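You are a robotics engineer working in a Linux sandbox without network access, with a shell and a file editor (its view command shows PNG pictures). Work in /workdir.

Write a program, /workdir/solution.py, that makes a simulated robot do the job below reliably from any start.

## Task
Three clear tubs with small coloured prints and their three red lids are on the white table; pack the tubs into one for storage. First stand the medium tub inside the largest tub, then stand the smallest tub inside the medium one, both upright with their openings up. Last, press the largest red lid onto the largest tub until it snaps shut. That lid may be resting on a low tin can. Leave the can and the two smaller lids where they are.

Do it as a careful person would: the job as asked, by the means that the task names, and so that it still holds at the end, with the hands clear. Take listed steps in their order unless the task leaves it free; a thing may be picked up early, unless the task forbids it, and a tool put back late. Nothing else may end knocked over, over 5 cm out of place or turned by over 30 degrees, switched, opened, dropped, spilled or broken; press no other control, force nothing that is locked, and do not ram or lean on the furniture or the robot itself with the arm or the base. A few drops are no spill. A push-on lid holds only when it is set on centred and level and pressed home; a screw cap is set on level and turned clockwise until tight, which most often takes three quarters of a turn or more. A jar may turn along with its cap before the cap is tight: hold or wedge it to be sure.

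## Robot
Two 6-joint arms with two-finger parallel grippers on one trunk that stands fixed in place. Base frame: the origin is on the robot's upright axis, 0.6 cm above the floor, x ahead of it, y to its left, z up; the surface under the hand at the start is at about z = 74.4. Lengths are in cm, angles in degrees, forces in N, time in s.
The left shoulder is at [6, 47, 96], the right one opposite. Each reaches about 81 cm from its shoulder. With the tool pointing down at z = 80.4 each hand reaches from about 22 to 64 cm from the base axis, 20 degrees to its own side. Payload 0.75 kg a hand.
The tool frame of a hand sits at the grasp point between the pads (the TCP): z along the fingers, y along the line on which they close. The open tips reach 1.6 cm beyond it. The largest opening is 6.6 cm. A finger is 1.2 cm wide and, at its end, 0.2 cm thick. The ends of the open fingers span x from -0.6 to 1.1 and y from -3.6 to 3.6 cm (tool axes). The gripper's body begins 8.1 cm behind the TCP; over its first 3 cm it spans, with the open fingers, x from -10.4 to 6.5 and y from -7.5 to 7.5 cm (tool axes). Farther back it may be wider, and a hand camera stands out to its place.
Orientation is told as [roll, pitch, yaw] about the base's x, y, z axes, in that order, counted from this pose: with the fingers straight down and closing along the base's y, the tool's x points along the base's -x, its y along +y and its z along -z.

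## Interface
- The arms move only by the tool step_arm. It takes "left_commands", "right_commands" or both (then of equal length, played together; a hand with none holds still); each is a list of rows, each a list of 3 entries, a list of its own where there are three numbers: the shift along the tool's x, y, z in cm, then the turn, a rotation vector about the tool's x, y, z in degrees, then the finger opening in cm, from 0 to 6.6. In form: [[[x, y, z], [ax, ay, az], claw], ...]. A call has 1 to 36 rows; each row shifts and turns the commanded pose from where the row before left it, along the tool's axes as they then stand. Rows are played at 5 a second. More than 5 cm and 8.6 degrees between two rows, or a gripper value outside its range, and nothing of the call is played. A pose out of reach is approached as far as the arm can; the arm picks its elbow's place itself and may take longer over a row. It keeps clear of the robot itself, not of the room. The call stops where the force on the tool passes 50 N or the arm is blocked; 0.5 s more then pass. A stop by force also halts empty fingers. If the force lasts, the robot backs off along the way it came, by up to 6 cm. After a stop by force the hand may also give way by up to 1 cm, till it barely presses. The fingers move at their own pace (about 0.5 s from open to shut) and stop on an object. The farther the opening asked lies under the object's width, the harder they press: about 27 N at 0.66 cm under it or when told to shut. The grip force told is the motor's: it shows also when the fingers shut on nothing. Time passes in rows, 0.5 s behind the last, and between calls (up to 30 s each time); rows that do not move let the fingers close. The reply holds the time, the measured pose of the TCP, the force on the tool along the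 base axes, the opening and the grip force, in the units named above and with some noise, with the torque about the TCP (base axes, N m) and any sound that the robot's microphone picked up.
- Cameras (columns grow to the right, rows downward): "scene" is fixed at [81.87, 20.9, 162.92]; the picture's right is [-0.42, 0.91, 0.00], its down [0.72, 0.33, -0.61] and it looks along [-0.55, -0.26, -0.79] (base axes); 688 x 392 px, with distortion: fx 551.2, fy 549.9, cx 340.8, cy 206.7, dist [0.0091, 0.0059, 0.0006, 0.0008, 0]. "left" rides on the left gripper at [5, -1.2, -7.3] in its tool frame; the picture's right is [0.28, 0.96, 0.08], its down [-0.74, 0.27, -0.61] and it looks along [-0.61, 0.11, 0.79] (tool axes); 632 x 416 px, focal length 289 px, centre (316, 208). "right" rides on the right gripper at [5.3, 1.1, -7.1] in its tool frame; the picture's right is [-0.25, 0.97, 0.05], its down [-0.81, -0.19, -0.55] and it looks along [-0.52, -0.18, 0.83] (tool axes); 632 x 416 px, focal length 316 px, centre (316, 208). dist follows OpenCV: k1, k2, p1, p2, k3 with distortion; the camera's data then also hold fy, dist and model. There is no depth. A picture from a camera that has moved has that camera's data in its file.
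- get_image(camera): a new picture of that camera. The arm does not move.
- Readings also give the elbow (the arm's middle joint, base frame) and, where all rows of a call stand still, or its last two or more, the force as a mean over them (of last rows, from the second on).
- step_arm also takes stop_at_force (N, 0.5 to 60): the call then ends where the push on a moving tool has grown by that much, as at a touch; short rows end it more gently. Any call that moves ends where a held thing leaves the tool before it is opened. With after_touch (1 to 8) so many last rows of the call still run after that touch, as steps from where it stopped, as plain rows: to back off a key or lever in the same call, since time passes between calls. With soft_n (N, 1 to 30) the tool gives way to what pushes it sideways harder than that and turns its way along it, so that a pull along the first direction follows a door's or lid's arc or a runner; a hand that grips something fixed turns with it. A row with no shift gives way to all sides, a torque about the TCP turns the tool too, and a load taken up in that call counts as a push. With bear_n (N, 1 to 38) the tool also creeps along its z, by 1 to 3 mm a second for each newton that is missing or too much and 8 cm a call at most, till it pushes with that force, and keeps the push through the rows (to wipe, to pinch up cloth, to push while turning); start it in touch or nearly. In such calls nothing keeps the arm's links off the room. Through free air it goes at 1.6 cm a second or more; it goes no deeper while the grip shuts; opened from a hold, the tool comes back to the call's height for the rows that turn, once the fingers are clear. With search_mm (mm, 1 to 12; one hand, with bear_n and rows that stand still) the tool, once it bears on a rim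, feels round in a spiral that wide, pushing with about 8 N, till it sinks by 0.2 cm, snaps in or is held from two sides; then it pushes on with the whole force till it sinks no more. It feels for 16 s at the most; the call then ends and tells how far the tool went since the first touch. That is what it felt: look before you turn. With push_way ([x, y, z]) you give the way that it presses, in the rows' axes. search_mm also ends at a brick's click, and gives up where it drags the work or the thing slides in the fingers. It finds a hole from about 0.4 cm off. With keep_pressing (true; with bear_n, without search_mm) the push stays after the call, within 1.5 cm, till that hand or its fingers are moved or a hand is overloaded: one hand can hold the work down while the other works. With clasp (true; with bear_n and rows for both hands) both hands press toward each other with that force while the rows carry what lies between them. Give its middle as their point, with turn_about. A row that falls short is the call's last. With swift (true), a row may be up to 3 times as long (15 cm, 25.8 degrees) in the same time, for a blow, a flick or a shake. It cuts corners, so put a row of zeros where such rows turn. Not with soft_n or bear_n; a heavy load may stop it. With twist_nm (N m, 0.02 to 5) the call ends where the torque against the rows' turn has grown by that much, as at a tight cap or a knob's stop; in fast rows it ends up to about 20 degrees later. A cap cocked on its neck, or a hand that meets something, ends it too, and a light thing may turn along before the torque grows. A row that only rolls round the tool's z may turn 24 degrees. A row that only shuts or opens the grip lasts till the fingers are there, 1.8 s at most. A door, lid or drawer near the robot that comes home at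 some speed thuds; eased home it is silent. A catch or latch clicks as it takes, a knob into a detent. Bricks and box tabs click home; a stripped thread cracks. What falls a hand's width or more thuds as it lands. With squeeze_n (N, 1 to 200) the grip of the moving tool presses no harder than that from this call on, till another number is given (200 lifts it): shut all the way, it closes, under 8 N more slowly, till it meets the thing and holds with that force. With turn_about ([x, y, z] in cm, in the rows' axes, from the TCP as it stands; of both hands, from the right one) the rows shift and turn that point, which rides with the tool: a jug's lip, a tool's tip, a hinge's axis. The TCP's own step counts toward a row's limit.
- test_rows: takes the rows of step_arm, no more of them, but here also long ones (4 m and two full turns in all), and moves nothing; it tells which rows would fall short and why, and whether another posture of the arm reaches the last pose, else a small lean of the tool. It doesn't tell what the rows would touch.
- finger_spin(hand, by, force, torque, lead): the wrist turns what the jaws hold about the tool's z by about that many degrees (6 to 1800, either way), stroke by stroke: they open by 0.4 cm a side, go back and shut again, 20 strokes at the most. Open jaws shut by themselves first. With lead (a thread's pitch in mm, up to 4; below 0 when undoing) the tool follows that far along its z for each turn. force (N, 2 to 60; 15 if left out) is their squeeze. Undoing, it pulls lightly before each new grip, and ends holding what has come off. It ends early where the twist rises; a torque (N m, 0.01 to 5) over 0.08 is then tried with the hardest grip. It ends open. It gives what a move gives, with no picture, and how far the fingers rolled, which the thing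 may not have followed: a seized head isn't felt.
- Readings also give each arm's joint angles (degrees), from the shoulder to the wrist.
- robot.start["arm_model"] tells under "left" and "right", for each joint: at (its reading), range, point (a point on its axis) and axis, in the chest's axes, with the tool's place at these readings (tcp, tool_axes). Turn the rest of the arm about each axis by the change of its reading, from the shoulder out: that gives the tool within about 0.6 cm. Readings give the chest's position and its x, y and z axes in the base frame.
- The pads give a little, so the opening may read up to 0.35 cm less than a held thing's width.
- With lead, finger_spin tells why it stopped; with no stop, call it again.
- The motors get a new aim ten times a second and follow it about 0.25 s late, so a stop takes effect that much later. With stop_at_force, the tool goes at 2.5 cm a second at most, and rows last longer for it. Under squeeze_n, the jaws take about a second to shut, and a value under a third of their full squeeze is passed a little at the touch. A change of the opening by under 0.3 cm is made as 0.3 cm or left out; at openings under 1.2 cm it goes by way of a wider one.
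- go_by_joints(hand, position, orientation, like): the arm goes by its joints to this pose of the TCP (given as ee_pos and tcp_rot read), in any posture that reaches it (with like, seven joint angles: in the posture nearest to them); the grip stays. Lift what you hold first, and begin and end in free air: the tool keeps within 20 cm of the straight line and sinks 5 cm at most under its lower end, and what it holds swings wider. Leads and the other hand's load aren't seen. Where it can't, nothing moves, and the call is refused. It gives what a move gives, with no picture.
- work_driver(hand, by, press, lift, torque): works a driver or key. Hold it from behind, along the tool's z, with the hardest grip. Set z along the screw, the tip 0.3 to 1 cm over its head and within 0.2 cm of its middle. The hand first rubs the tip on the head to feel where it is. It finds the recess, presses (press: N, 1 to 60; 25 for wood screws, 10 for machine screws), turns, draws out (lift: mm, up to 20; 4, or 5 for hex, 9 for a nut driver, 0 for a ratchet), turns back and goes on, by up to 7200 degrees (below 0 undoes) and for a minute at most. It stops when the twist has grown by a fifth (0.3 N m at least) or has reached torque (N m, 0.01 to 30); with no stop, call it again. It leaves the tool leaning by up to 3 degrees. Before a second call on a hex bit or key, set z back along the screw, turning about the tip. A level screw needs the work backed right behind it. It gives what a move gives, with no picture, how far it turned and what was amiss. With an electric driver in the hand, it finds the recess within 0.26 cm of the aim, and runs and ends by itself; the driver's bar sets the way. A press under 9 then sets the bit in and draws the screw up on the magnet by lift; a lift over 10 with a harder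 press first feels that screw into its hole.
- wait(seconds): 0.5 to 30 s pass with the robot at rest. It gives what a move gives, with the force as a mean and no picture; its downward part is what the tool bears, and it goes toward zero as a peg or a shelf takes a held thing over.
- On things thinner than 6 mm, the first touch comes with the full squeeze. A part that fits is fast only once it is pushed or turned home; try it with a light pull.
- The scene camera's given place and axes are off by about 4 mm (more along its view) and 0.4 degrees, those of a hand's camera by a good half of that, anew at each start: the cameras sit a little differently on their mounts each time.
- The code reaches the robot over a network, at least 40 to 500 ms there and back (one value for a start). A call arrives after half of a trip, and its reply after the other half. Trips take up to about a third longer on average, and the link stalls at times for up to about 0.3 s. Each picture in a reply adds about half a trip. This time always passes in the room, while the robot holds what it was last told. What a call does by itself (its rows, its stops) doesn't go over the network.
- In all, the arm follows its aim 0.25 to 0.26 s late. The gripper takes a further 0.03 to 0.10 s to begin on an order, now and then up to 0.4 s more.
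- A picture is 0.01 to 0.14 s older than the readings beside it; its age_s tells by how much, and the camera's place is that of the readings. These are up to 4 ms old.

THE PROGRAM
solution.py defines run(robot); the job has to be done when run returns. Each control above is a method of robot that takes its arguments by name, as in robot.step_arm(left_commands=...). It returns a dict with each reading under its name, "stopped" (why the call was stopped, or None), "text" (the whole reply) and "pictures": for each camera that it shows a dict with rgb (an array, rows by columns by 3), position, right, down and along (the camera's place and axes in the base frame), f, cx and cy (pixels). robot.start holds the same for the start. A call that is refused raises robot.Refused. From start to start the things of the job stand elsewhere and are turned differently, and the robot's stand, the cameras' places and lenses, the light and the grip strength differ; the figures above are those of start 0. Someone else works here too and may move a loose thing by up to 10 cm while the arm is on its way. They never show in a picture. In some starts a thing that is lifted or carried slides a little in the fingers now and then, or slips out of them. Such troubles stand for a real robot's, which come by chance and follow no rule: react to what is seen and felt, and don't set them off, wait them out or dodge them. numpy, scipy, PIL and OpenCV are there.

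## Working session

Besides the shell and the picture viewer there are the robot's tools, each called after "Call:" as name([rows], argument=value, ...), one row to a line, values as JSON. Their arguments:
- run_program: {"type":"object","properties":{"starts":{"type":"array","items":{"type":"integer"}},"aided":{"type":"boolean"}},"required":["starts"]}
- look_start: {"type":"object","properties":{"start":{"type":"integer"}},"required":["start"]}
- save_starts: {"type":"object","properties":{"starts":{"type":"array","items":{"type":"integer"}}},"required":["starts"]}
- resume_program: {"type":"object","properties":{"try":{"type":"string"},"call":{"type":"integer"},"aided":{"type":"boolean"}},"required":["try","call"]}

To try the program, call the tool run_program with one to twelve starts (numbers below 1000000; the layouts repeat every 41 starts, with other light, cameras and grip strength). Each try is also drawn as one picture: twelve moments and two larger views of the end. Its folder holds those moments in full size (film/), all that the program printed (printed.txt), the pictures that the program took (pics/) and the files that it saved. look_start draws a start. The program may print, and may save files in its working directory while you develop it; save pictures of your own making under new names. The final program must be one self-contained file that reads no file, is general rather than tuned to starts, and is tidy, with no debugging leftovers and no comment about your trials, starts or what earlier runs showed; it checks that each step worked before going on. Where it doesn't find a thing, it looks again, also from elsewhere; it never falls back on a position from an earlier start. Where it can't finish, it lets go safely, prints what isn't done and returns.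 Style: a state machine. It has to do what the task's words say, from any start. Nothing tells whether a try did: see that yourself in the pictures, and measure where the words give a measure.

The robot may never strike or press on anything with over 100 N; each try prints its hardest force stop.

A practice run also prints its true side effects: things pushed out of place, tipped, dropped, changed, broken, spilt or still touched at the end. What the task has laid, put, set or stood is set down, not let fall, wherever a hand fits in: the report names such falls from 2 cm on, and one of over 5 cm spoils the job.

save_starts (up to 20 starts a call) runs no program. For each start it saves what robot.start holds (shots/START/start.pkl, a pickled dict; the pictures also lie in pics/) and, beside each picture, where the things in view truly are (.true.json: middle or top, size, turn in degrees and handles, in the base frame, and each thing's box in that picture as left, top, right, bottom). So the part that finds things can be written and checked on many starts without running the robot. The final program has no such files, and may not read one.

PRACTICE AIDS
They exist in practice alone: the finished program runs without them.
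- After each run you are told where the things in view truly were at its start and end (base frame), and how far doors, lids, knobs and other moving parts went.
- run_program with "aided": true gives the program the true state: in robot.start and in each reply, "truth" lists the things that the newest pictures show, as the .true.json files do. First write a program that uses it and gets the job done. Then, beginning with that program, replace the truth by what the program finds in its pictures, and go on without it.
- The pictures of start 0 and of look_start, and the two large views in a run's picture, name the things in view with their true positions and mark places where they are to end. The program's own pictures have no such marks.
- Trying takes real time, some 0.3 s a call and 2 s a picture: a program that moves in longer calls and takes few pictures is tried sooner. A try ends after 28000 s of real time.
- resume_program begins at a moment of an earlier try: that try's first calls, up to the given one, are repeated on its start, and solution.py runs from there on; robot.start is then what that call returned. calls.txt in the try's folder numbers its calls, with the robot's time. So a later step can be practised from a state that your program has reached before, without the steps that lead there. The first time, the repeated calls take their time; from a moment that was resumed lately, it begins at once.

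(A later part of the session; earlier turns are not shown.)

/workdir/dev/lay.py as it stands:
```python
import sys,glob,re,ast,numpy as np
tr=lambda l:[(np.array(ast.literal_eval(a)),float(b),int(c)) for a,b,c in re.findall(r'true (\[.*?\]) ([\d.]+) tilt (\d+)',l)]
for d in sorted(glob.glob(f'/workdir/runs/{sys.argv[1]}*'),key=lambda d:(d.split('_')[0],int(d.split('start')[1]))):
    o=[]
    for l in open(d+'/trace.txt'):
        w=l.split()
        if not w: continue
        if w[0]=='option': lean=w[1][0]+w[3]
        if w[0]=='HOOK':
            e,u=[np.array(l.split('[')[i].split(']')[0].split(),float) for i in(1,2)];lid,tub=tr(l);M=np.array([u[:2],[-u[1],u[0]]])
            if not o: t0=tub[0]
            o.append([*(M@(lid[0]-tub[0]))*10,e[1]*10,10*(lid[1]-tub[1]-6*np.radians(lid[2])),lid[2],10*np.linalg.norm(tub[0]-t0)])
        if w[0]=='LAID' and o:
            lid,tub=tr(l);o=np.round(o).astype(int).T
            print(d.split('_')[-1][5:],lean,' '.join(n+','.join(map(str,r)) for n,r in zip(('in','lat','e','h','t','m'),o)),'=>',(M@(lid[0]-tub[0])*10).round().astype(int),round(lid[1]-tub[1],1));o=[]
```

Call:
run_program(starts=[7,120,121,122,123,124,125,126,127,128,129,130], aided=true)

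```text
start 7: the program ran to its end; ended at 280 s after 175 calls; force stops 0; side effects: none; picture: runs/037_start7/film.png
truly, at the start (base frame, cm): medium printed tub middle [18.6, -109.4, 78.6], turned -149.0 degrees; tub large top [47.5, -84.0, 76.1], turned 2.0 degrees; small printed tub middle [11.2, -92.6, 78.0], turned 59.0 degrees; tub medium top [18.6, -109.4, 76.1], turned -149.0 degrees; large printed tub middle [47.5, -84.0, 79.2], turned 2.0 degrees; washing-up liquid pump middle [43.5, -61.3, 93.7], slid to -0.0 (shut 0.0, open 1.3); washing-up liquid middle [43.2, -60.1, 83.2], turned 17.0 degrees
truly, at the end (base frame, cm): medium printed tub middle [47.7, -84.0, 78.9], turned -124.0 degrees; tub large top [47.5, -83.6, 76.1], turned 2.0 degrees; small printed tub middle [48.3, -83.6, 78.6], turned 112.0 degrees; large printed tub middle [47.5, -83.6, 79.2], turned 2.0 degrees; washing-up liquid pump middle [43.5, -61.3, 93.7], slid to -0.0 (shut 0.0, open 1.3); washing-up liquid middle [43.2, -60.1, 83.2], turned 17.0 degrees; funnel middle [60.4, -55.6, 82.1], turned -122.0 degrees
truly, parts that move: washing-up liquid pump slides from 0 (shut) to 13 (open) mm: -0 at the start, -0 to -0 on the way, -0 at the end
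grasp: the right arm stopped in row 6 (right hand): the held thing left the tool; the commanded pose is now the measured one
grasp: the right arm stopped in row 6 (right hand): the held thing left the tool; the commanded pose is now the measured one
Done: the tubs are nested and the lid is snapped on.

start 120: the program ran to its end; ended at 252 s after 192 calls; force stops 0; side effects: none; picture: runs/037_start120/film.png
truly, at the start (base frame, cm): medium printed tub middle [40.9, -35.2, 78.1], turned 56.0 degrees; tub large top [44.1, -13.3, 75.6], turned 78.0 degrees; small printed tub middle [23.3, -22.6, 77.5], turned -156.0 degrees; tub medium top [40.9, -35.2, 75.6], turned 56.0 degrees; large printed tub middle [44.1, -13.3, 78.7], turned 78.0 degrees; large lid middle [45.6, 11.1, 79.3], turned -100.0 degrees; kitchen roll middle [70.4, 0.5, 86.8], turned -161.0 degrees; small lid middle [60.7, -16.3, 75.8], turned -131.0 degrees; porridge oats box middle [40.3, -58.1, 86.1], turned -97.0 degrees; washing-up liquid pump middle [58.7, -55.8, 93.2], slid to -0.0 (shut 0.0, open 1.3); medium lid middle [59.0, -36.3, 75.8], turned -102.0 degrees
truly, at the end (base frame, cm): medium printed tub middle [44.0, -13.6, 78.4], turned 67.0 degrees; tub large top [43.8, -13.4, 75.6], turned 78.0 degrees; small printed tub middle [43.6, -13.3, 78.1], turned -170.0 degrees; tub medium top [44.0, -13.6, 75.9], turned 67.0 degrees; large printed tub middle [43.8, -13.4, 78.7], turned 78.0 degrees; porridge oats box middle [40.3, -58.1, 86.1], turned -97.0 degrees; washing-up liquid pump middle [58.7, -55.8, 93.2], slid to -0.0 (shut 0.0, open 1.3); kitchen scale middle [38.7, 63.0, 76.2], turned -95.0 degrees; washing-up liquid middle [58.0,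 -56.7, 82.6], turned 140.0 degrees; medium lid middle [59.0, -36.3, 75.8], turned -102.0 degrees; large lid middle [43.8, -13.4, 81.9], turned -148.0 degrees
truly, parts that move: washing-up liquid pump slides from 0 (shut) to 13 (open) mm: -0 at the start, -0 to -0 on the way, -0 at the end
grasp: the right arm stopped in row 8 (right hand): the held thing left the tool; the commanded pose is now the measured one
approach: the large lid lies otherwise than planned for
grasp: the right arm stopped in row 5 (right hand): the held thing left the tool; the commanded pose is now the measured one
approach: the large lid lies otherwise than planned for
Done: the tubs are nested and the lid is snapped on.

start 121: the program ran to its end; ended at 294 s after 198 calls; force stops 0; side effects: none; picture: runs/037_start121/film.png
truly, at the start (base frame, cm): medium printed tub middle [70.0, -22.0, 78.3], turned 68.0 degrees; tub large top [53.1, -0.5, 75.8], turned 105.0 degrees; small printed tub middle [37.3, -5.8, 77.7], turned 70.0 degrees; tub medium top [70.0, -22.0, 75.8], turned 68.0 degrees; large printed tub middle [53.1, -0.5, 78.9], turned 105.0 degrees; large lid middle [57.3, 28.5, 79.5], turned -65.0 degrees; porridge oats box middle [60.4, -49.9, 86.1], turned -56.0 degrees; can of tuna middle [57.3, 28.5, 77.4], turned -65.0 degrees
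truly, at the end (base frame, cm): medium printed tub middle [53.4, -0.2, 78.6], turned 96.0 degrees; large printed tub middle [53.3, 0.1, 78.9], turned 111.0 degrees; porridge oats box middle [60.4, -49.9, 86.1], turned -56.0 degrees; kitchen scale middle [39.8, 67.0, 76.4], turned -54.0 degrees; can of tuna middle [57.3, 28.5, 77.4], turned -65.0 degrees
approach: the small tub lies otherwise than planned for
press: the lid does not lie flat on the tub
Done: the tubs are nested and the lid is snapped on.

start 122: the program ran to its end; ended at 177 s after 124 calls; force stops 0; side effects: none; picture: runs/037_start122/film.png
truly, at the start (base frame, cm): medium printed tub middle [62.3, -21.1, 77.6], turned 32.0 degrees; tub large top [44.2, 5.1, 75.1], turned 111.0 degrees; small printed tub middle [35.8, -8.3, 77.0], turned 8.0 degrees; tub medium top [62.3, -21.1, 75.1], turned 32.0 degrees; large printed tub middle [44.2, 5.1, 78.2], turned 111.0 degrees; porridge oats box middle [63.3, -52.2, 85.3], turned -111.0 degrees; large lid middle [43.3, 22.0, 78.8], turned -104.0 degrees; small lid middle [75.4, 4.1, 75.3], turned -42.0 degrees
truly, at the end (base frame, cm): medium printed tub middle [43.5, 5.9, 77.9], turned 69.0 degrees; small printed tub middle [43.7, 5.2, 77.6], turned 39.0 degrees; large printed tub middle [43.8, 5.8, 78.2], turned 111.0 degrees; porridge oats box middle [63.3, -52.2, 85.3], turned -111.0 degrees; can of tuna middle [43.5, 21.8, 76.7], turned -103.0 degrees
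Done: the tubs are nested and the lid is snapped on.

start 123: the program ran to its end; ended at 210 s after 145 calls; force stops 0; side effects: none; picture: runs/037_start123/film.png
truly, at the start (base frame, cm): medium printed tub middle [53.4, -27.1, 77.1], turned -178.0 degrees; tub large top [52.1, -9.4, 74.6], turned 138.0 degrees; small printed tub middle [35.5, -19.8, 76.5], turned -49.0 degrees; tub medium top [53.4, -27.1, 74.6], turned -178.0 degrees; large printed tub middle [52.1, -9.4, 77.7], turned 138.0 degrees; large lid middle [40.4, 25.3, 78.3], turned -70.0 degrees; porridge oats box middle [61.4, -49.8, 85.6], turned -40.0 degrees; small lid middle [67.0, -14.1, 74.8], turned -123.0 degrees; medium lid middle [69.3, -33.7, 74.8], turned -102.0 degrees
truly, at the end (base frame, cm): medium printed tub middle [51.4, -9.3, 77.4], turned -156.0 degrees; tub large top [51.6, -9.2, 74.6], turned 139.0 degrees; small printed tub middle [52.1, -9.5, 77.1], turned -45.0 degrees; tub medium top [51.4, -9.3, 74.9], turned -156.0 degrees; large printed tub middle [51.6, -9.2, 77.7], turned 139.0 degrees; porridge oats box middle [61.4, -49.8, 85.6], turned -40.0 degrees; can of tuna middle [40.4, 25.3, 76.2], turned -70.0 degrees
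Done: the tubs are nested and the lid is snapped on.

start 124: the program ran to its end; ended at 245 s after 126 calls; force stops 0; side effects: none; picture: runs/037_start124/film.png
truly, at the start (base frame, cm): medium printed tub middle [66.1, -26.4, 77.9], turned 66.0 degrees; tub large top [57.5, -0.7, 75.4], turned 13.0 degrees; small printed tub middle [42.1, -13.6, 77.3], turned 126.0 degrees; tub medium top [66.1, -26.4, 75.4], turned 66.0 degrees; large printed tub middle [57.5, -0.7, 78.5], turned 13.0 degrees; large lid middle [46.9, 24.1, 79.0], turned -131.0 degrees; can of tuna middle [46.9, 24.1, 77.0], turned -131.0 degrees; porridge oats box middle [56.4, -56.6, 85.1], turned 63.0 degrees; funnel middle [65.3, 27.6, 81.3], turned 160.0 degrees
truly, at the end (base frame, cm): kitchen scale middle [32.1, 61.4, 76.0], turned -93.0 degrees; porridge oats box middle [56.4, -56.6, 85.1], turned 63.0 degrees; can of tuna middle [46.9, 24.1, 77.0], turned -131.0 degrees
Done: the tubs are nested and the lid is snapped on.

start 125: the program ran to its end; ended at 204 s after 143 calls; force stops 0; side effects: none; picture: runs/037_start125/film.png
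truly, at the start (base frame, cm): medium printed tub middle [58.2, -21.9, 77.8], turned 113.0 degrees; tub large top [55.3, 1.8, 75.3], turned -117.0 degrees; small printed tub middle [43.0, -11.1, 77.2], turned 163.0 degrees; tub medium top [58.2, -21.9, 75.3], turned 113.0 degrees; large printed tub middle [55.3, 1.8, 78.4], turned -117.0 degrees; large lid middle [53.0, 21.8, 79.0], turned -42.0 degrees; can of tuna middle [53.0, 21.8, 76.9], turned -42.0 degrees; kitchen scale tare button middle [30.5, 45.2, 76.9], slid to -0.0 (shut 0.0, open 0.2)
truly, at the end (base frame, cm): large printed tub middle [55.4, 1.6, 78.4], turned -117.0 degrees; kitchen scale tare button middle [30.5, 45.2, 76.9], slid to -0.0 (shut 0.0, open 0.2); kitchen scale middle [34.8, 54.5, 75.9], turned -57.0 degrees
truly, parts that move: kitchen scale tare button slides from 0 (shut) to 2 (open) mm: -0 at the start, -0 to -0 on the way, -0 at the end; washing-up liquid pump slides from 0 (shut) to 13 (open) mm: -0 at the start, -0 to -0 on the way, -0 at the end
approach: the small tub is not seen where it was
Done: the tubs are nested and the lid is snapped on.

start 126: the program ran to its end; ended at 169 s after 124 calls; force stops 0; side effects: none; picture: runs/037_start126/film.png
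truly, at the start (base frame, cm): medium printed tub middle [44.9, -3.7, 76.8], turned 106.0 degrees; tub large top [41.2, 16.0, 74.3], turned 72.0 degrees; small printed tub middle [24.6, -9.4, 76.2], turned -6.0 degrees; tub medium top [44.9, -3.7, 74.3], turned 106.0 degrees; large printed tub middle [41.2, 16.0, 77.4], turned 72.0 degrees; large lid middle [39.6, 32.8, 78.0], turned -114.0 degrees; can of tuna middle [39.6, 32.8, 75.9], turned -114.0 degrees; small lid middle [57.5, 3.6, 74.5], turned -140.0 degrees
truly, at the end (base frame, cm): medium printed tub middle [41.5, 15.7, 77.1], turned 145.0 degrees; large printed tub middle [41.1, 15.9, 77.4], turned 72.0 degrees; can of tuna middle [39.6, 32.7, 75.9], turned -114.0 degrees; kitchen scale tare button middle [22.9, 62.4, 75.9], slid to -0.0 (shut 0.0, open 0.2); kitchen scale middle [28.9, 70.7, 74.9], turned -69.0 degrees; large lid middle [41.1, 15.9, 80.6], turned -106.0 degrees
truly, parts that move: kitchen scale tare button slides from 0 (shut) to 2 (open) mm: -0 at the start, -0 to -0 on the way, -0 at the end
Done: the tubs are nested and the lid is snapped on.

start 127: the program ran to its end; ended at 193 s after 152 calls; force stops 0; side effects: none; picture: runs/037_start127/film.png
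truly, at the start (base frame, cm): medium printed tub middle [60.6, 20.0, 77.3], turned 33.0 degrees; tub large top [43.4, 49.8, 74.8], turned -19.0 degrees; small printed tub middle [43.8, 27.4, 76.7], turned 75.0 degrees; tub medium top [60.6, 20.0, 74.8], turned 33.0 degrees; large printed tub middle [43.4, 49.8, 77.9], turned -19.0 degrees; large lid middle [24.3, 42.8, 78.5], turned -43.0 degrees; can of tuna middle [24.3, 42.8, 76.4], turned -43.0 degrees; porridge oats box middle [41.9, 76.4, 85.8], turned -144.0 degrees; small lid middle [67.2, 50.1, 75.0], turned -39.0 degrees
truly, at the end (base frame, cm): medium printed tub middle [43.5, 49.2, 77.6], turned 59.0 degrees; small printed tub middle [43.5, 49.3, 77.3], turned 104.0 degrees; large printed tub middle [43.5, 49.6, 77.9], turned -19.0 degrees; large lid middle [43.5, 49.6, 81.1], turned -8.0 degrees; can of tuna middle [24.3, 43.2, 76.4], turned -42.0 degrees; porridge oats box middle [41.9, 76.4, 85.8], turned -144.0 degrees
grasp: the left arm stopped in row 5 (left hand): the held thing left the tool; the commanded pose is now the measured one
Done: the tubs are nested and the lid is snapped on.

start 128: the program ran to its end; ended at 496 s after 305 calls; force stops 2, the hardest at 50 N; side effects: none; picture: runs/037_start128/film.png
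truly, at the start (base frame, cm): medium printed tub middle [16.0, -65.7, 78.6], turned 93.0 degrees; tub large top [50.7, -51.4, 76.1], turned 43.0 degrees; small printed tub middle [27.6, -34.4, 78.0], turned 103.0 degrees; tub medium top [16.0, -65.7, 76.1], turned 93.0 degrees; large printed tub middle [50.7, -51.4, 79.2], turned 43.0 degrees; porridge oats box middle [-9.7, -77.3, 86.5], turned -124.0 degrees; washing-up liquid pump middle [34.6, -61.9, 93.7], slid to -0.0 (shut 0.0, open 1.3); medium lid middle [34.2, -79.8, 76.2], turned -120.0 degrees; large lid middle [52.6, -22.6, 79.7], turned -121.0 degrees; washing-up liquid middle [35.6, -61.3, 83.1], turned -58.0 degrees; kitchen scale tare button middle [61.5, 14.9, 77.7], slid to -0.0 (shut 0.0, open 0.2)
truly, at the end (base frame, cm): medium printed tub middle [49.6, -51.2, 78.9], turned -113.0 degrees; large printed tub middle [49.2, -51.5, 79.2], turned 40.0 degrees; washing-up liquid pump middle [34.6, -61.9, 93.7], slid to -0.0 (shut 0.0, open 1.3); washing-up liquid middle [35.6, -61.3, 83.1], turned -58.0 degrees; large lid middle [49.2, -51.5, 82.7], turned 143.0 degrees; small lid middle [49.0, -68.6, 76.2], turned -114.0 degrees; can of tuna middle [52.6, -22.6, 77.7], turned -121.0 degrees
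truly, parts that move: washing-up liquid pump slides from 0 (shut) to 13 (open) mm: -0 at the start, -0 to -0 on the way, -0 at the end; kitchen scale tare button slides from 0 (shut) to 2 (open) mm: -0 at the start, -0 to -0 on the way, -0 at the end
approach: the medium tub is not seen where it was
approach: the large lid lies otherwise than planned for
press: the lid does not snap
press: the lid does not snap
press: the lid does not snap
grasp: the right arm stopped in row 5 (right hand): the held thing left the tool; the commanded pose is now the measured one
approach: the large lid lies otherwise than planned for
lay_lid: the right arm stopped in row 3 (right hand): the held thing left the tool; the commanded pose is now the measured one
approach: the large lid lies otherwise than planned for
grasp: the right arm stopped in row 4 (right hand): the held thing left the tool; the commanded pose is now the measured one
Not done: the large lid is not snapped on

start 129: the program ran to its end; ended at 257 s after 144 calls; force stops 0; side effects: none; picture: runs/037_start129/film.png
truly, at the start (base frame, cm): medium printed tub middle [45.4, -33.8, 77.6], turned 16.0 degrees; tub large top [44.8, -9.8, 75.1], turned 176.0 degrees; small printed tub middle [24.0, -13.3, 77.0], turned 110.0 degrees; tub medium top [45.4, -33.8, 75.1], turned 16.0 degrees; large printed tub middle [44.8, -9.8, 78.2], turned 176.0 degrees; large lid middle [42.7, 18.4, 78.8], turned -101.0 degrees; small lid middle [62.4, -18.8, 75.3], turned -131.0 degrees; medium lid middle [61.1, -38.3, 75.3], turned -46.0 degrees; kitchen roll middle [56.2, -55.6, 86.3], turned -53.0 degrees; porridge oats box middle [41.8, -61.7, 85.8], turned -109.0 degrees
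truly, at the end (base frame, cm): medium printed tub middle [45.0, -9.8, 77.9], turned 33.0 degrees; tub large top [44.8, -9.6, 75.1], turned 176.0 degrees; small printed tub middle [44.2, -9.8, 77.6], turned 72.0 degrees; large printed tub middle [44.8, -9.6, 78.2], turned 176.0 degrees; porridge oats box middle [41.8, -61.7, 85.8], turned -109.0 degrees; kitchen roll middle [56.2, -55.6, 86.3], turned -53.0 degrees; can of tuna middle [43.0, 18.3, 76.7], turned -101.0 degrees
truly, parts that move: kitchen scale tare button slides from 0 (shut) to 2 (open) mm: -0 at the start, -0 to -0 on the way, -0 at the end
approach: the medium tub is not seen where it was
Done: the tubs are nested and the lid is snapped on.

start 130: the program ran to its end; ended at 260 s after 175 calls; force stops 1, the hardest at 50 N; side effects: none; picture: runs/037_start130/film.png
truly, at the start (base frame, cm): medium printed tub middle [18.6, -109.4, 78.6], turned -149.0 degrees; tub large top [47.5, -84.0, 76.1], turned 2.0 degrees; small printed tub middle [11.2, -92.6, 78.0], turned 59.0 degrees; tub medium top [18.6, -109.4, 76.1], turned -149.0 degrees; large printed tub middle [47.5, -84.0, 79.2], turned 2.0 degrees; washing-up liquid pump middle [43.5, -61.3, 93.7], slid to -0.0 (shut 0.0, open 1.3); washing-up liquid middle [43.2, -60.2, 83.2], turned 17.0 degrees
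truly, at the end (base frame, cm): medium printed tub middle [48.3, -84.1, 78.9], turned -126.0 degrees; tub large top [48.2, -84.3, 76.1], turned 3.0 degrees; small printed tub middle [47.9, -84.3, 78.6], turned 155.0 degrees; tub medium top [48.3, -84.1, 76.4], turned -126.0 degrees; large printed tub middle [48.2, -84.3, 79.2], turned 3.0 degrees; washing-up liquid pump middle [43.5, -61.3, 93.7], slid to -0.0 (shut 0.0, open 1.3); washing-up liquid middle [43.2, -60.2, 83.2], turned 17.0 degrees; funnel middle [60.4, -55.6, 82.1], turned -122.0 degrees
truly, parts that move: washing-up liquid pump slides from 0 (shut) to 13 (open) mm: -0 at the start, -0 to -0 on the way, -0 at the end
approach: the medium tub is not seen where it was
approach: the large lid lies otherwise than planned for
press: the lid does not snap
Done: the tubs are nested and the lid is snapped on.
```

```bash
cd /workdir; python3 dev/sm.py 037 | cut -c1-420; python3 dev/lay.py 037 | cut -c1-200
```

```text
037_start7 |r18(1.0) |r0(0.0) !!24:grasp right arm stopped in row 6 (right hand): held thing left tool!! |r0(0.0) |r-18(2.9) !!46:grasp right arm stopped in row 6 (right hand): held thing left tool!! |r-18(1.8) LAID@64(0.0,0.0,0.8,t0) F18:snap1 => Done: th
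037_start120 |r0(0.0) !!10:grasp right arm stopped in row 8 (right hand): held thing left tool!! |r0(0.0) |r-10(0.2) |r-37(2.2) !!44:approach large lid lies otherwise than planned for!! |r-37(2.3) !!51:grasp right arm stopped in row 5 (right hand): held thing left tool!! |r-37(2.3) !!57:approach large lid lies otherwise than planned for!! |r-43(2.6) LAID@74(-0.1,0.0,0.8,t0) F14:snap1 => Done: th
037_start121 |r-37(3.3) |r-37(1.8) !!22:approach small tub lies otherwise than planned for!! |r-31(1.8) |l-37(2.1) LAID@53(0.0,0.1,0.8,t0) !!54:press lid does not lie flat on tub!! |l-31(6.3) put_down |l-37(1.9) LAID@78(0.0,0.0,0.8,t0) F6:snap1 => Done: th
037_start122 |r-31(2.5) |l-25(1.0) |l-25(1.1) LAID@48(0.0,-0.2,0.9,t2) F6:snap1 => Done: th
037_start123 |r10(0.4) |r10(0.5) |l-10(4.2) put_down |r10(1.0) LAID@55(0.0,0.0,0.8,t0) F6:snap1 => Done: th
037_start124 |r-43(3.6) |r-43(2.8) |l-43(2.8) LAID@48(-0.1,0.0,0.9,t2) F14:snap1 => Done: th
037_start125 |r-43(3.1) |r-43(2.8) !!23:approach small tub is not seen where it was!! |r-43(3.0) |l-37(2.7) LAID@55(0.0,0.1,0.8,t0) F10:snap1 => Done: th
037_start126 |l-25(1.0) |l10(0.9) |l-10(0.1) LAID@48(0.1,-0.1,0.8,t0) F10:snap1 => Done: th
037_start127 |l10(0.6) |l0(0.0) |l-10(0.2) !!38:grasp left arm stopped in row 5 (left hand): held thing left tool!! |l-10(0.2) LAID@56(-0.2,0.0,0.9,t3) F22:snap1 => Done: th
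037_start128 |r-10(0.4) !!10:approach medium tub is not seen where it was!! |r0(3.8) |r-10(0.3) |r-10(0.3) !!44:approach large lid lies otherwise than planned for!! |r-10(0.5) LAID@61(-0.6,0.1,1.0,t3) F32:snap0 !!64:press lid does not snap!! F32:snap0 !!67:press lid does not snap!! F32:snap0 !!70:press lid does not snap!! |r0(3.9) put_down |r-10(0.2) !!84:grasp right arm stopped in row 5 (right hand): held thing left
037_start129 |r0(0.0) !!10:approach medium tub is not seen where it was!! |r0(0.1) |r0(0.3) |l-43(2.8) LAID@56(0.0,0.0,0.8,t0) F6:snap1 => Done: th
037_start130 |r-25(1.3) !!9:approach medium tub is not seen where it was!! |r0(0.1) |r0(0.2) |r18(3.6) !!43:approach large lid lies otherwise than planned for!! |r-25(2.2) LAID@60(-0.2,0.3,1.0,t2) F32:snap0 !!63:press lid does not snap!! F32:snap1 => Done: th
7 r-18 in5,4,0,-1 lat-2,0,-1,0 e-1,0,-1,-1 h19,9,10,9 t4,4,4,1 m0,0,2,2 => [0 0] 0.8
120 r-43 in9,7,2,1 lat2,0,2,-1 e0,0,1,0 h15,9,9,8 t8,8,7,4 m0,0,1,1 => [0 1] 0.8
121 l-37 in7,7,2,0 lat0,0,0,0 e0,0,0,-1 h14,7,7,7 t9,8,7,2 m0,0,1,3 => [-1 -1] 0.8
121 l-37 in8,8,0,0 lat0,0,0,0 e0,0,0,0 h13,7,7,7 t8,8,7,3 m0,0,1,2 => [0 0] 0.8
122 l-25 in6,4,0,2 lat-2,-3,-2,-1 e0,-1,-1,0 h14,8,9,9 t8,7,6,2 m0,0,3,4 => [ 2 -1] 0.9
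123 r10 in6,6,3,1 lat0,0,-2,-1 e1,1,0,0 h14,8,8,11 t8,8,7,1 m0,0,3,4 => [0 0] 0.8
124 l-43 in7,7,3,1 lat-1,0,-1,0 e0,1,0,0 h11,6,6,7 t9,9,8,3 m0,0,2,3 => [ 1 -1] 0.9
125 l-37 in8,7,2,0 lat1,1,1,0 e1,0,1,0 h12,7,7,8 t10,9,8,2 m0,0,1,1 => [-1 -1] 0.8
126 l-10 in8,7,2,1 lat2,2,1,0 e0,0,-1,-1 h14,7,6,8 t8,8,8,3 m0,0,1,1 => [-1 -1] 0.8
127 l-10 in8,8,2,0 lat2,2,1,2 e0,0,-1,-1 h14,7,6,7 t9,8,8,4 m0,0,1,3 => [1 2] 0.9
128 r-10 in7,7,-2,-4 lat-2,-2,-2,-4 e0,-1,0,-1 h19,10,9,5 t8,8,8,7 m0,0,0,1 => [-3 -5] 1.0
129 l-43 in6,5,2,1 lat-1,-1,-1,1 e0,0,-1,0 h13,7,7,8 t8,8,7,2 m0,0,2,3 => [0 0] 0.8
130 r-25 in8,8,3,2 lat2,2,3,3 e1,0,1,1 h14,7,7,8 t9,9,8,4 m0,0,2,2 => [2 3] 1.0
```

```bash
cd /workdir; grep -E 'STATE (plan|lay|put)|SETBACK|held|HOOK|LAID|AFTER|grip|saw large lid|touch|stays|option|lead large lid' runs/037_start128/trace.txt | cut -c1-170 | awk '/lead large lid/{print} /saw large lid/{n++} n>=1'; echo; grep -B3 'SETBACK press' runs/037_start121/trace.txt | cut -c1-170;  grep -E 'saw (small|medium)' runs/037_start121/trace.txt | tail -4
```

```text
  lead large lid [ 51.75 -23.03  78.5 ] 1.44 | true [52.6, -22.6] 80.2 tilt 0
  saw large lid [ 53.01 -22.92  80.18] [-0.06  4.17] | true [52.6, -22.6] 80.2 tilt 0
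SETBACK approach the large lid lies otherwise than planned for
STATE plan 162.0
  option right 0.47 -10 [-0.11 -5.68  1.11] [33.32 49.24  5.16  0.   10.   66.68] [ 50.61 -51.32  83.58]
  saw large lid [ 53.05 -23.12  80.17] [-1.06  3.82] | true [52.6, -22.6] 80.2 tilt 0
  saw large lid [ 53.05 -22.6   80.32] [-0.24  3.93] | true [52.6, -22.6] 80.2 tilt 0
  saw large lid [ 53.02 -22.24  80.39] [-0.44  3.92] | true [52.6, -22.6] 80.2 tilt 0
  touch [0.14 0.06 0.05]
  grip 0.0 [ 48.86 -22.57  81.54] w 0.76 23.8
  held (([ 0.1 , -0.07,  0.05]), ([0.9 , 0.03, 0.17])) | true [54.0, -22.4] 85.9 tilt 0
  held (([ 0.22,  0.03, -0.05]), ([5.39, 1.69, 1.25])) | true [51.6, -60.8] 85.8 tilt 8
STATE lay_lid 198.2
  held (([ 0.04, -0.02,  0.16]), ([ 1.64, -1.1 ,  0.32])) | true [51.1, -52.7] 85.9 tilt 7
  HOOK 9.0 0.75 [0.   0.   0.04] [ 0.33 -0.94  0.  ] | true [50.7, -52.0] 85.2 tilt 8 | true [50.7, -51.3] 82.5 tilt 0
  HOOK 9.0 0.65 [ 0.06 -0.06 -0.05] [ 0.33 -0.94  0.  ] | true [50.7, -52.0] 84.3 tilt 8 | true [50.7, -51.3] 82.5 tilt 0
  HOOK 9.0 -0.05 [-0.02 -0.04  0.03] [ 0.33 -0.94  0.  ] | true [50.4, -51.2] 84.2 tilt 8 | true [50.7, -51.3] 82.5 tilt 0
  HOOK 5.0 -0.2 [-0.   -0.13 -0.31] [ 0.33 -0.94  0.  ] | true [50.1, -51.1] 83.8 tilt 7 | true [50.6, -51.3] 82.6 tilt 2
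  grip 1.8 [ 48.96 -45.81  84.61] w 1.82 0.1
  stays [-0.23 -0.3   0.56] 1 follows True | true [50.1, -51.3] 83.5 tilt 3
  LAID | true [50.1, -51.3] 83.5 tilt 3 | true [50.7, -51.4] 82.5 tilt 0
  saw large lid [ 49.99 -51.82  83.42] [-0.74  3.47] | true [50.1, -51.3] 83.5 tilt 3
  saw large lid [ 50.04 -51.62  83.47] [-1.52  3.3 ] | true [50.1, -51.3] 83.5 tilt 3
  AFTER | true [49.7, -51.2] 83.5 tilt 3 | true [50.7, -51.3] 82.5 tilt 0 0
SETBACK press the lid does not snap
  grip 1.5 [ 50.17 -51.61  86.91] w 1.48 0.2
STATE plan 240.3
  saw large lid [ 49.51 -51.72  83.43] [-1.03  3.89] | true [49.7, -51.2] 83.5 tilt 3
  saw large lid [ 49.61 -51.52  83.5 ] [-1.87  3.32] | true [49.7, -51.2] 83.5 tilt 3
  TEXT the right tool went since the first touch: [-0.35, -0.73, -0.06] / stops so far: 1, the hardest at 50 N
  AFTER | true [48.8, -51.9] 83.5 tilt 3 | true [50.0, -51.9] 82.5 tilt 0 0
SETBACK press the lid does not snap
  grip 1.5 [ 48.85 -52.06  84.94] w 1.48 0.1
STATE plan 270.8
  saw large lid [ 48.71 -52.43  83.47] [-1.67  3.14] | true [48.8, -51.9] 83.5 tilt 3
  saw large lid [ 48.7  -52.19  83.5 ] [-2.31  2.98] | true [48.8, -51.9] 83.5 tilt 3
  AFTER | true [48.4, -51.8] 83.5 tilt 3 | true [49.6, -51.8] 82.5 tilt 0 0
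SETBACK press the lid does not snap
  grip 1.5 [ 48.94 -52.03  86.9 ] w 1.48 0.1
STATE plan 293.6
  option right 3.86 0 [ 0.27 -5.68  1.1 ] [ 1.23 43.26  8.62  0.    0.   -1.23] [ 18.   -87.    76.58]
  saw large lid [ 48.36 -52.26  83.48] [-1.69  3.01] | true [48.4, -51.8] 83.5 tilt 3
  saw large lid [ 48.65 -52.1   83.7 ] [-2.18  2.62] | true [48.4, -51.8] 83.5 tilt 3
  saw large lid [ 48.79 -51.99  83.79] [-2.51  2.36] | true [48.4, -51.8] 83.5 tilt 3
  touch [ 0.05  0.05 -0.03]
  grip 0.0 [ 48.95 -46.04  84.64] w 0.72 23.3
  held (([-0.08,  0.03,  0.01]), ([-0.25, -0.16,  0.  ])) | true [48.3, -51.7] 85.9 tilt 3
STATE put_down 320.0
  held (([-0.11,  0.01, -0.01]), ([0.03, 0.01, 0.  ])) | true [18.3, -86.8] 85.8 tilt 2
  grip 2.0 [ 23.61 -85.13  78.  ] w 2.01 0.2
  stays [-0.18 -0.11  0.44] 1 follows False | true [17.7, -87.0] 76.7 tilt 0
STATE plan 328.8
  option right 0.24 -10 [-0.11 -5.68  1.11] [-64.01  42.09   1.07   0.    10.    24.01] [ 49.15 -51.75  83.51]
  saw large lid [ 17.12 -86.79  76.89] [2.41 0.34] | true [17.7, -87.0] 76.7 tilt 0
  saw large lid [ 17.48 -87.    76.98] [ 2.15 -0.22] | true [17.7, -87.0] 76.7 tilt 0
  saw large lid [ 17.73 -87.1   77.06] [ 1.91 -0.01] | true [17.7, -87.0] 76.7 tilt 0
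  touch [ 0.05 -0.12  0.01]
  grip 0.0 [ 20.8  -83.91  78.09] w 0.72 23.3
  TEXT stops so far: 2, the hardest at 50 N / stopped in row 5 (right hand): the held thing left the tool; the commanded pose is now the measured one
SETBACK grasp the right arm stopped in row 5 (right hand): the held thing left the tool; the commanded pose is now the measured one
  grip 1.5 [ 20.48 -83.2   83.91] w 1.52 0.0
STATE plan 369.4
  lead large lid [ 17.72 -85.62  78.5 ] 1.21 | true [16.7, -87.3] 76.7 tilt 0
  lead large lid [ 17.72 -85.62  78.5 ] 1.21 | true [16.7, -87.3] 76.7 tilt 0
STATE plan 375.5
  option right 0.17 -10 [-0.11 -5.68  1.11] [-64.01  41.92   3.86  -0.    10.    14.01] [ 49.58 -51.77  83.55]
  saw large lid [ 16.06 -87.31  76.9 ] [ 2.18 -0.35] | true [16.7, -87.3] 76.7 tilt 0
SETBACK approach the large lid lies otherwise than planned for
STATE plan 394.5
  option right 0.16 -10 [-0.11 -5.68  1.11] [-66.06  42.26   1.44  -0.    10.    16.06] [ 49.6  -51.71  83.61]
  saw large lid [ 16.09 -87.16  76.84] [ 1.91 -0.15] | true [16.7, -87.3] 76.7 tilt 0
  saw large lid [ 16.43 -87.35  76.97] [ 1.88 -0.11] | true [16.7, -87.3] 76.7 tilt 0
  saw large lid [ 16.65 -87.5   77.05] [ 1.65 -0.13] | true [16.7, -87.3] 76.7 tilt 0
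  touch [ 0.02 -0.16 -0.01]
  grip 0.0 [ 20.14 -84.94  78.08] w 0.84 19.6
  held (([ 0.69, -0.1 ,  0.15]), ([0.42, 0.11, 0.08])) | true [15.4, -87.8] 85.8 tilt 0
  held (([0.45, 0.1 , 0.63]), ([ 2.29, -4.5 ,  0.63])) | true [50.1, -61.4] 85.0 tilt 5
STATE lay_lid 441.3
  held (([0.43, 0.06, 0.62]), ([ 2.46, -4.31,  0.66])) | true [49.9, -53.0] 85.4 tilt 7
  HOOK 9.0 0.75 [ 0.02 -0.06 -0.02] [ 0.25 -0.97  0.  ] | true [49.5, -52.5] 84.5 tilt 7 | true [49.7, -51.8] 82.5 tilt 0
  HOOK 9.0 0.65 [ 0.01 -0.07  0.  ] [ 0.25 -0.97  0.  ] | true [49.5, -52.4] 83.8 tilt 6 | true [49.7, -51.8] 82.5 tilt 0
  HOOK 9.0 -0.05 [0.   0.01 0.03] [ 0.25 -0.97  0.  ] | true [49.4, -51.7] 83.7 tilt 6 | true [49.6, -51.4] 82.5 tilt 0
  TEXT stops so far: 2, the hardest at 50 N / stopped in row 3 (right hand): the held thing left the tool; the commanded pose is now the measured one
SETBACK lay_lid the right arm stopped in row 3 (right hand): the held thing left the tool; the commanded pose is now the measured one
  grip 1.5 [ 48.02 -46.33  86.07] w 1.48 0.0
STATE plan 456.0
  lead large lid [ 46.96 -54.32  78.5 ] 1.49 | true [49.4, -51.7] 83.4 tilt 2
  lead large lid [ 46.96 -54.32  78.5 ] 1.49 | true [49.4, -51.7] 83.4 tilt 2
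STATE plan 459.3
  option right 4.04 0 [ 0.27 -5.68  1.1 ] [-2.27 41.29  4.15  0.    0.    2.27] [ 45.   -33.    76.58]
  saw large lid [ 49.2  -51.68  83.22] [0.02 0.74] | true [49.4, -51.7] 83.4 tilt 2
SETBACK approach the large lid lies otherwise than planned for
STATE plan 468.0
  option right 3.49 0 [ 0.27 -5.68  1.1 ] [ 1.62 43.88  8.7   0.    0.   -1.62] [ 39.   -21.    76.58]
  saw large lid [ 49.44 -52.2   83.45] [0.53 0.72] | true [49.4, -51.7] 83.4 tilt 2
  saw large lid [ 49.63 -52.06  83.6 ] [-0.1   0.51] | true [49.4, -51.7] 83.4 tilt 2
  saw large lid [ 49.79 -51.94  83.7 ] [-0.41  0.37] | true [49.4, -51.7] 83.4 tilt 2
  touch [ 0.15  0.02 -0.05]
  grip 0.0 [ 50.2  -46.18  84.72] w 0.76 23.7
  TEXT stops so far: 2, the hardest at 50 N / stopped in row 4 (right hand): the held thing left the tool; the commanded pose is now the measured one
SETBACK grasp the right arm stopped in row 4 (right hand): the held thing left the tool; the commanded pose is now the measured one
  grip 1.5 [ 49.53 -46.25  87.7 ] w 1.44 0.1

   cand [-0.56  0.07 -0.37] [ 1.61 -0.1 ] score 1.0 stray 0.22 vote 0.6
   found 1.0
  saw large lid [52.85  1.11 81.93] [ 3.12 -2.33] | true [52.7, 0.0] 83.0 tilt 0
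SETBACK press the lid does not lie flat on the tub
  saw small tub [38.32 -4.57 82.2 ] [ 0.62 -6.82] | true [37.3, -5.8] 79.8 tilt 0
  saw small tub [37.45 -4.44 81.73] [ 4.38 -7.01] | true [37.3, -5.8] 79.8 tilt 0
  saw small tub [38.39 -5.15 81.75] [ 1.54 -5.79] | true [37.3, -5.8] 79.8 tilt 0
  saw small tub [38.65 -5.46 81.58] [ 1.43 -5.3 ] | true [37.3, -5.8] 79.8 tilt 0
```

```bash
cd /workdir; grep -B7 -A22 'STATE lay_lid 198' runs/037_start128/trace.txt | grep -v HOOK | cut -c1-150; grep -n -A32 '^def see(' src/p2_vision.py; cd dev; python3 c4.py 0.7 3 037_start128:53-55
```

```text
  held (([ 0.22,  0.03, -0.05]), ([5.39, 1.69, 1.25])) | true [51.6, -60.8] 85.8 tilt 8
   cand [-0.07  0.01 -0.02] [-0.1   0.21] score 0.86 stray 0.06 vote 0.35
   cand [-0.07  0.01 -0.02] [-0.01  0.06] score 0.87 stray 0.03 vote 0.29
   cand [ 0.92 -0.93 -0.5 ] [1.03 2.23] score 0.45 stray 0.86 vote 0.25
   found 0.87
  saw large tub [ 50.45 -51.47  82.54] [2.06 3.34] | true [50.7, -51.3] 82.5 tilt 0
  SHIFT 0.06
STATE lay_lid 198.2
  move right [ 49.92 -47.57  87.57] err [-0.02 -0.05 -0.04] lag [ 0.32 -0.45 -0.48 -0.02  0.16  0.21] way [ 1.  1. -1.  1.  1.  1.] F [-19.2  -0.2  -0
  view 54
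   cand [-0.13 -0.03  0.35] [-8.87  0.82] score 0.98 stray 2.24 vote 0.29
   cand [-0.08 -0.03 -0.14] [-1.19 -1.61] score 0.98 stray 0.52 vote 0.24
   found 0.96
  held (([ 0.04, -0.02,  0.16]), ([ 1.64, -1.1 ,  0.32])) | true [51.1, -52.7] 85.9 tilt 7
  move right [ 49.45 -46.78  86.65] err [ 0.01 -0.    0.04] lag [ 0.15 -2.97  0.77 -0.05 -0.7   0.17] way [ 1. -1.  1. -1. -1.  1.] F [21.1 -0.6 -1.8]
  view 55
  move right [ 49.37 -46.76  85.76] err [-0.04 -0.07 -0.05] lag [ 0.12 -0.38  0.28  0.08 -0.12 -0.14] way [-0.  1.  1.  1. -1.  0.] F [ 4.6 -0.1  6. ]
  view 56
  move right [ 49.13 -46.02  85.74] err [-0.05  0.01  0.03] lag [ 0.23 -2.77  0.44  0.04 -0.41  0.1 ] way [ 1. -1.  1.  1. -1.  1.] F [16.2  0.  -4.7]
  view 57
  move right [ 48.96 -45.8   84.61] err [-0.12 -0.04 -0.31] lag [ 0.27 -2.13  0.16 -0.22  0.02 -0.05] way [ 1. -0.  1. -1. -1.  1.] F [19.9  0.9 -1.1]
  view 58
  grip 1.8 [ 48.96 -45.81  84.61] w 1.82 0.1
  view 59
   cand [-0.23 -0.3   0.56] [0.05 3.54] score 0.97 stray 0.91 vote 0.44
   found 0.89
228:def see(view, kind, guess, leeway):
229-    """The disc of a thing that lies near the guess, or None."""
230-    sight = (guess.centre - view.eye) / abs(guess.centre - view.eye)[2]
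231-    steps = lattice(span(leeway.reach, 0.15), span(leeway.reach, 0.15), span(leeway.depth, min(0.4, leeway.depth / 2)))
232-    centres = guess.centre + steps * [1, 1, 0] + steps[:, 2:] * sight
233-    search = finder(view, kind, guess)
234-    score, disc = search.find(centres, np.broadcast_to(guess.axis, centres.shape), leeway, guess.centre)
235-    if kind is LID and leeway.aslant and score < 0.8:
236-        score, disc = best_match([(score, disc), search.find_aslant()])
237-    return disc if score > 0.5 else None
238-
239-
240-def see_held(view, kind, guess, pinch):
241-    """The disc of a thing that may have turned a little about the point at which it is pinched, or None."""
242-    leeway = Leeway(0.0, 0.5 * kind.bite, 4.0 if kind is LID else 8.0)
243-    tilts = span(1.5 * leeway.tilt, 1.5)
244-    turns = Rot.from_rotvec(lattice(tilts, tilts, span(12, 1.0)), degrees=True)
245-    centres, axes = pinch + turns.apply(guess.centre - pinch), turns.apply(guess.axis)
246-    score, disc = finder(view, kind, guess).find(centres, axes, leeway, pinch)
247-    return disc if score > 0.5 else None
248-
249-
250-def redness_of(view):
251-    """How much redder than the picture's light parts each pixel is, and a mask of the plainly red ones."""
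252-    image = blur(view.rgb, 1.0)
253-    light = image[image[..., 1] >= np.percentile(image[..., 1], 85)]
254-    redness = image[..., 0] - image[..., 1] * np.median((light[:, 0] + 1) / (light[:, 1] + 1))
255-    return redness, ((redness > 0.14 * (image[..., 0] + image[..., 1] + 10)) & (redness > 15)).astype(np.uint8)
256-
257-
258-def convex(mask):
259-    """The mask with each patch filled out to its convex hull."""
260-    filled = np.zeros_like(mask)
```

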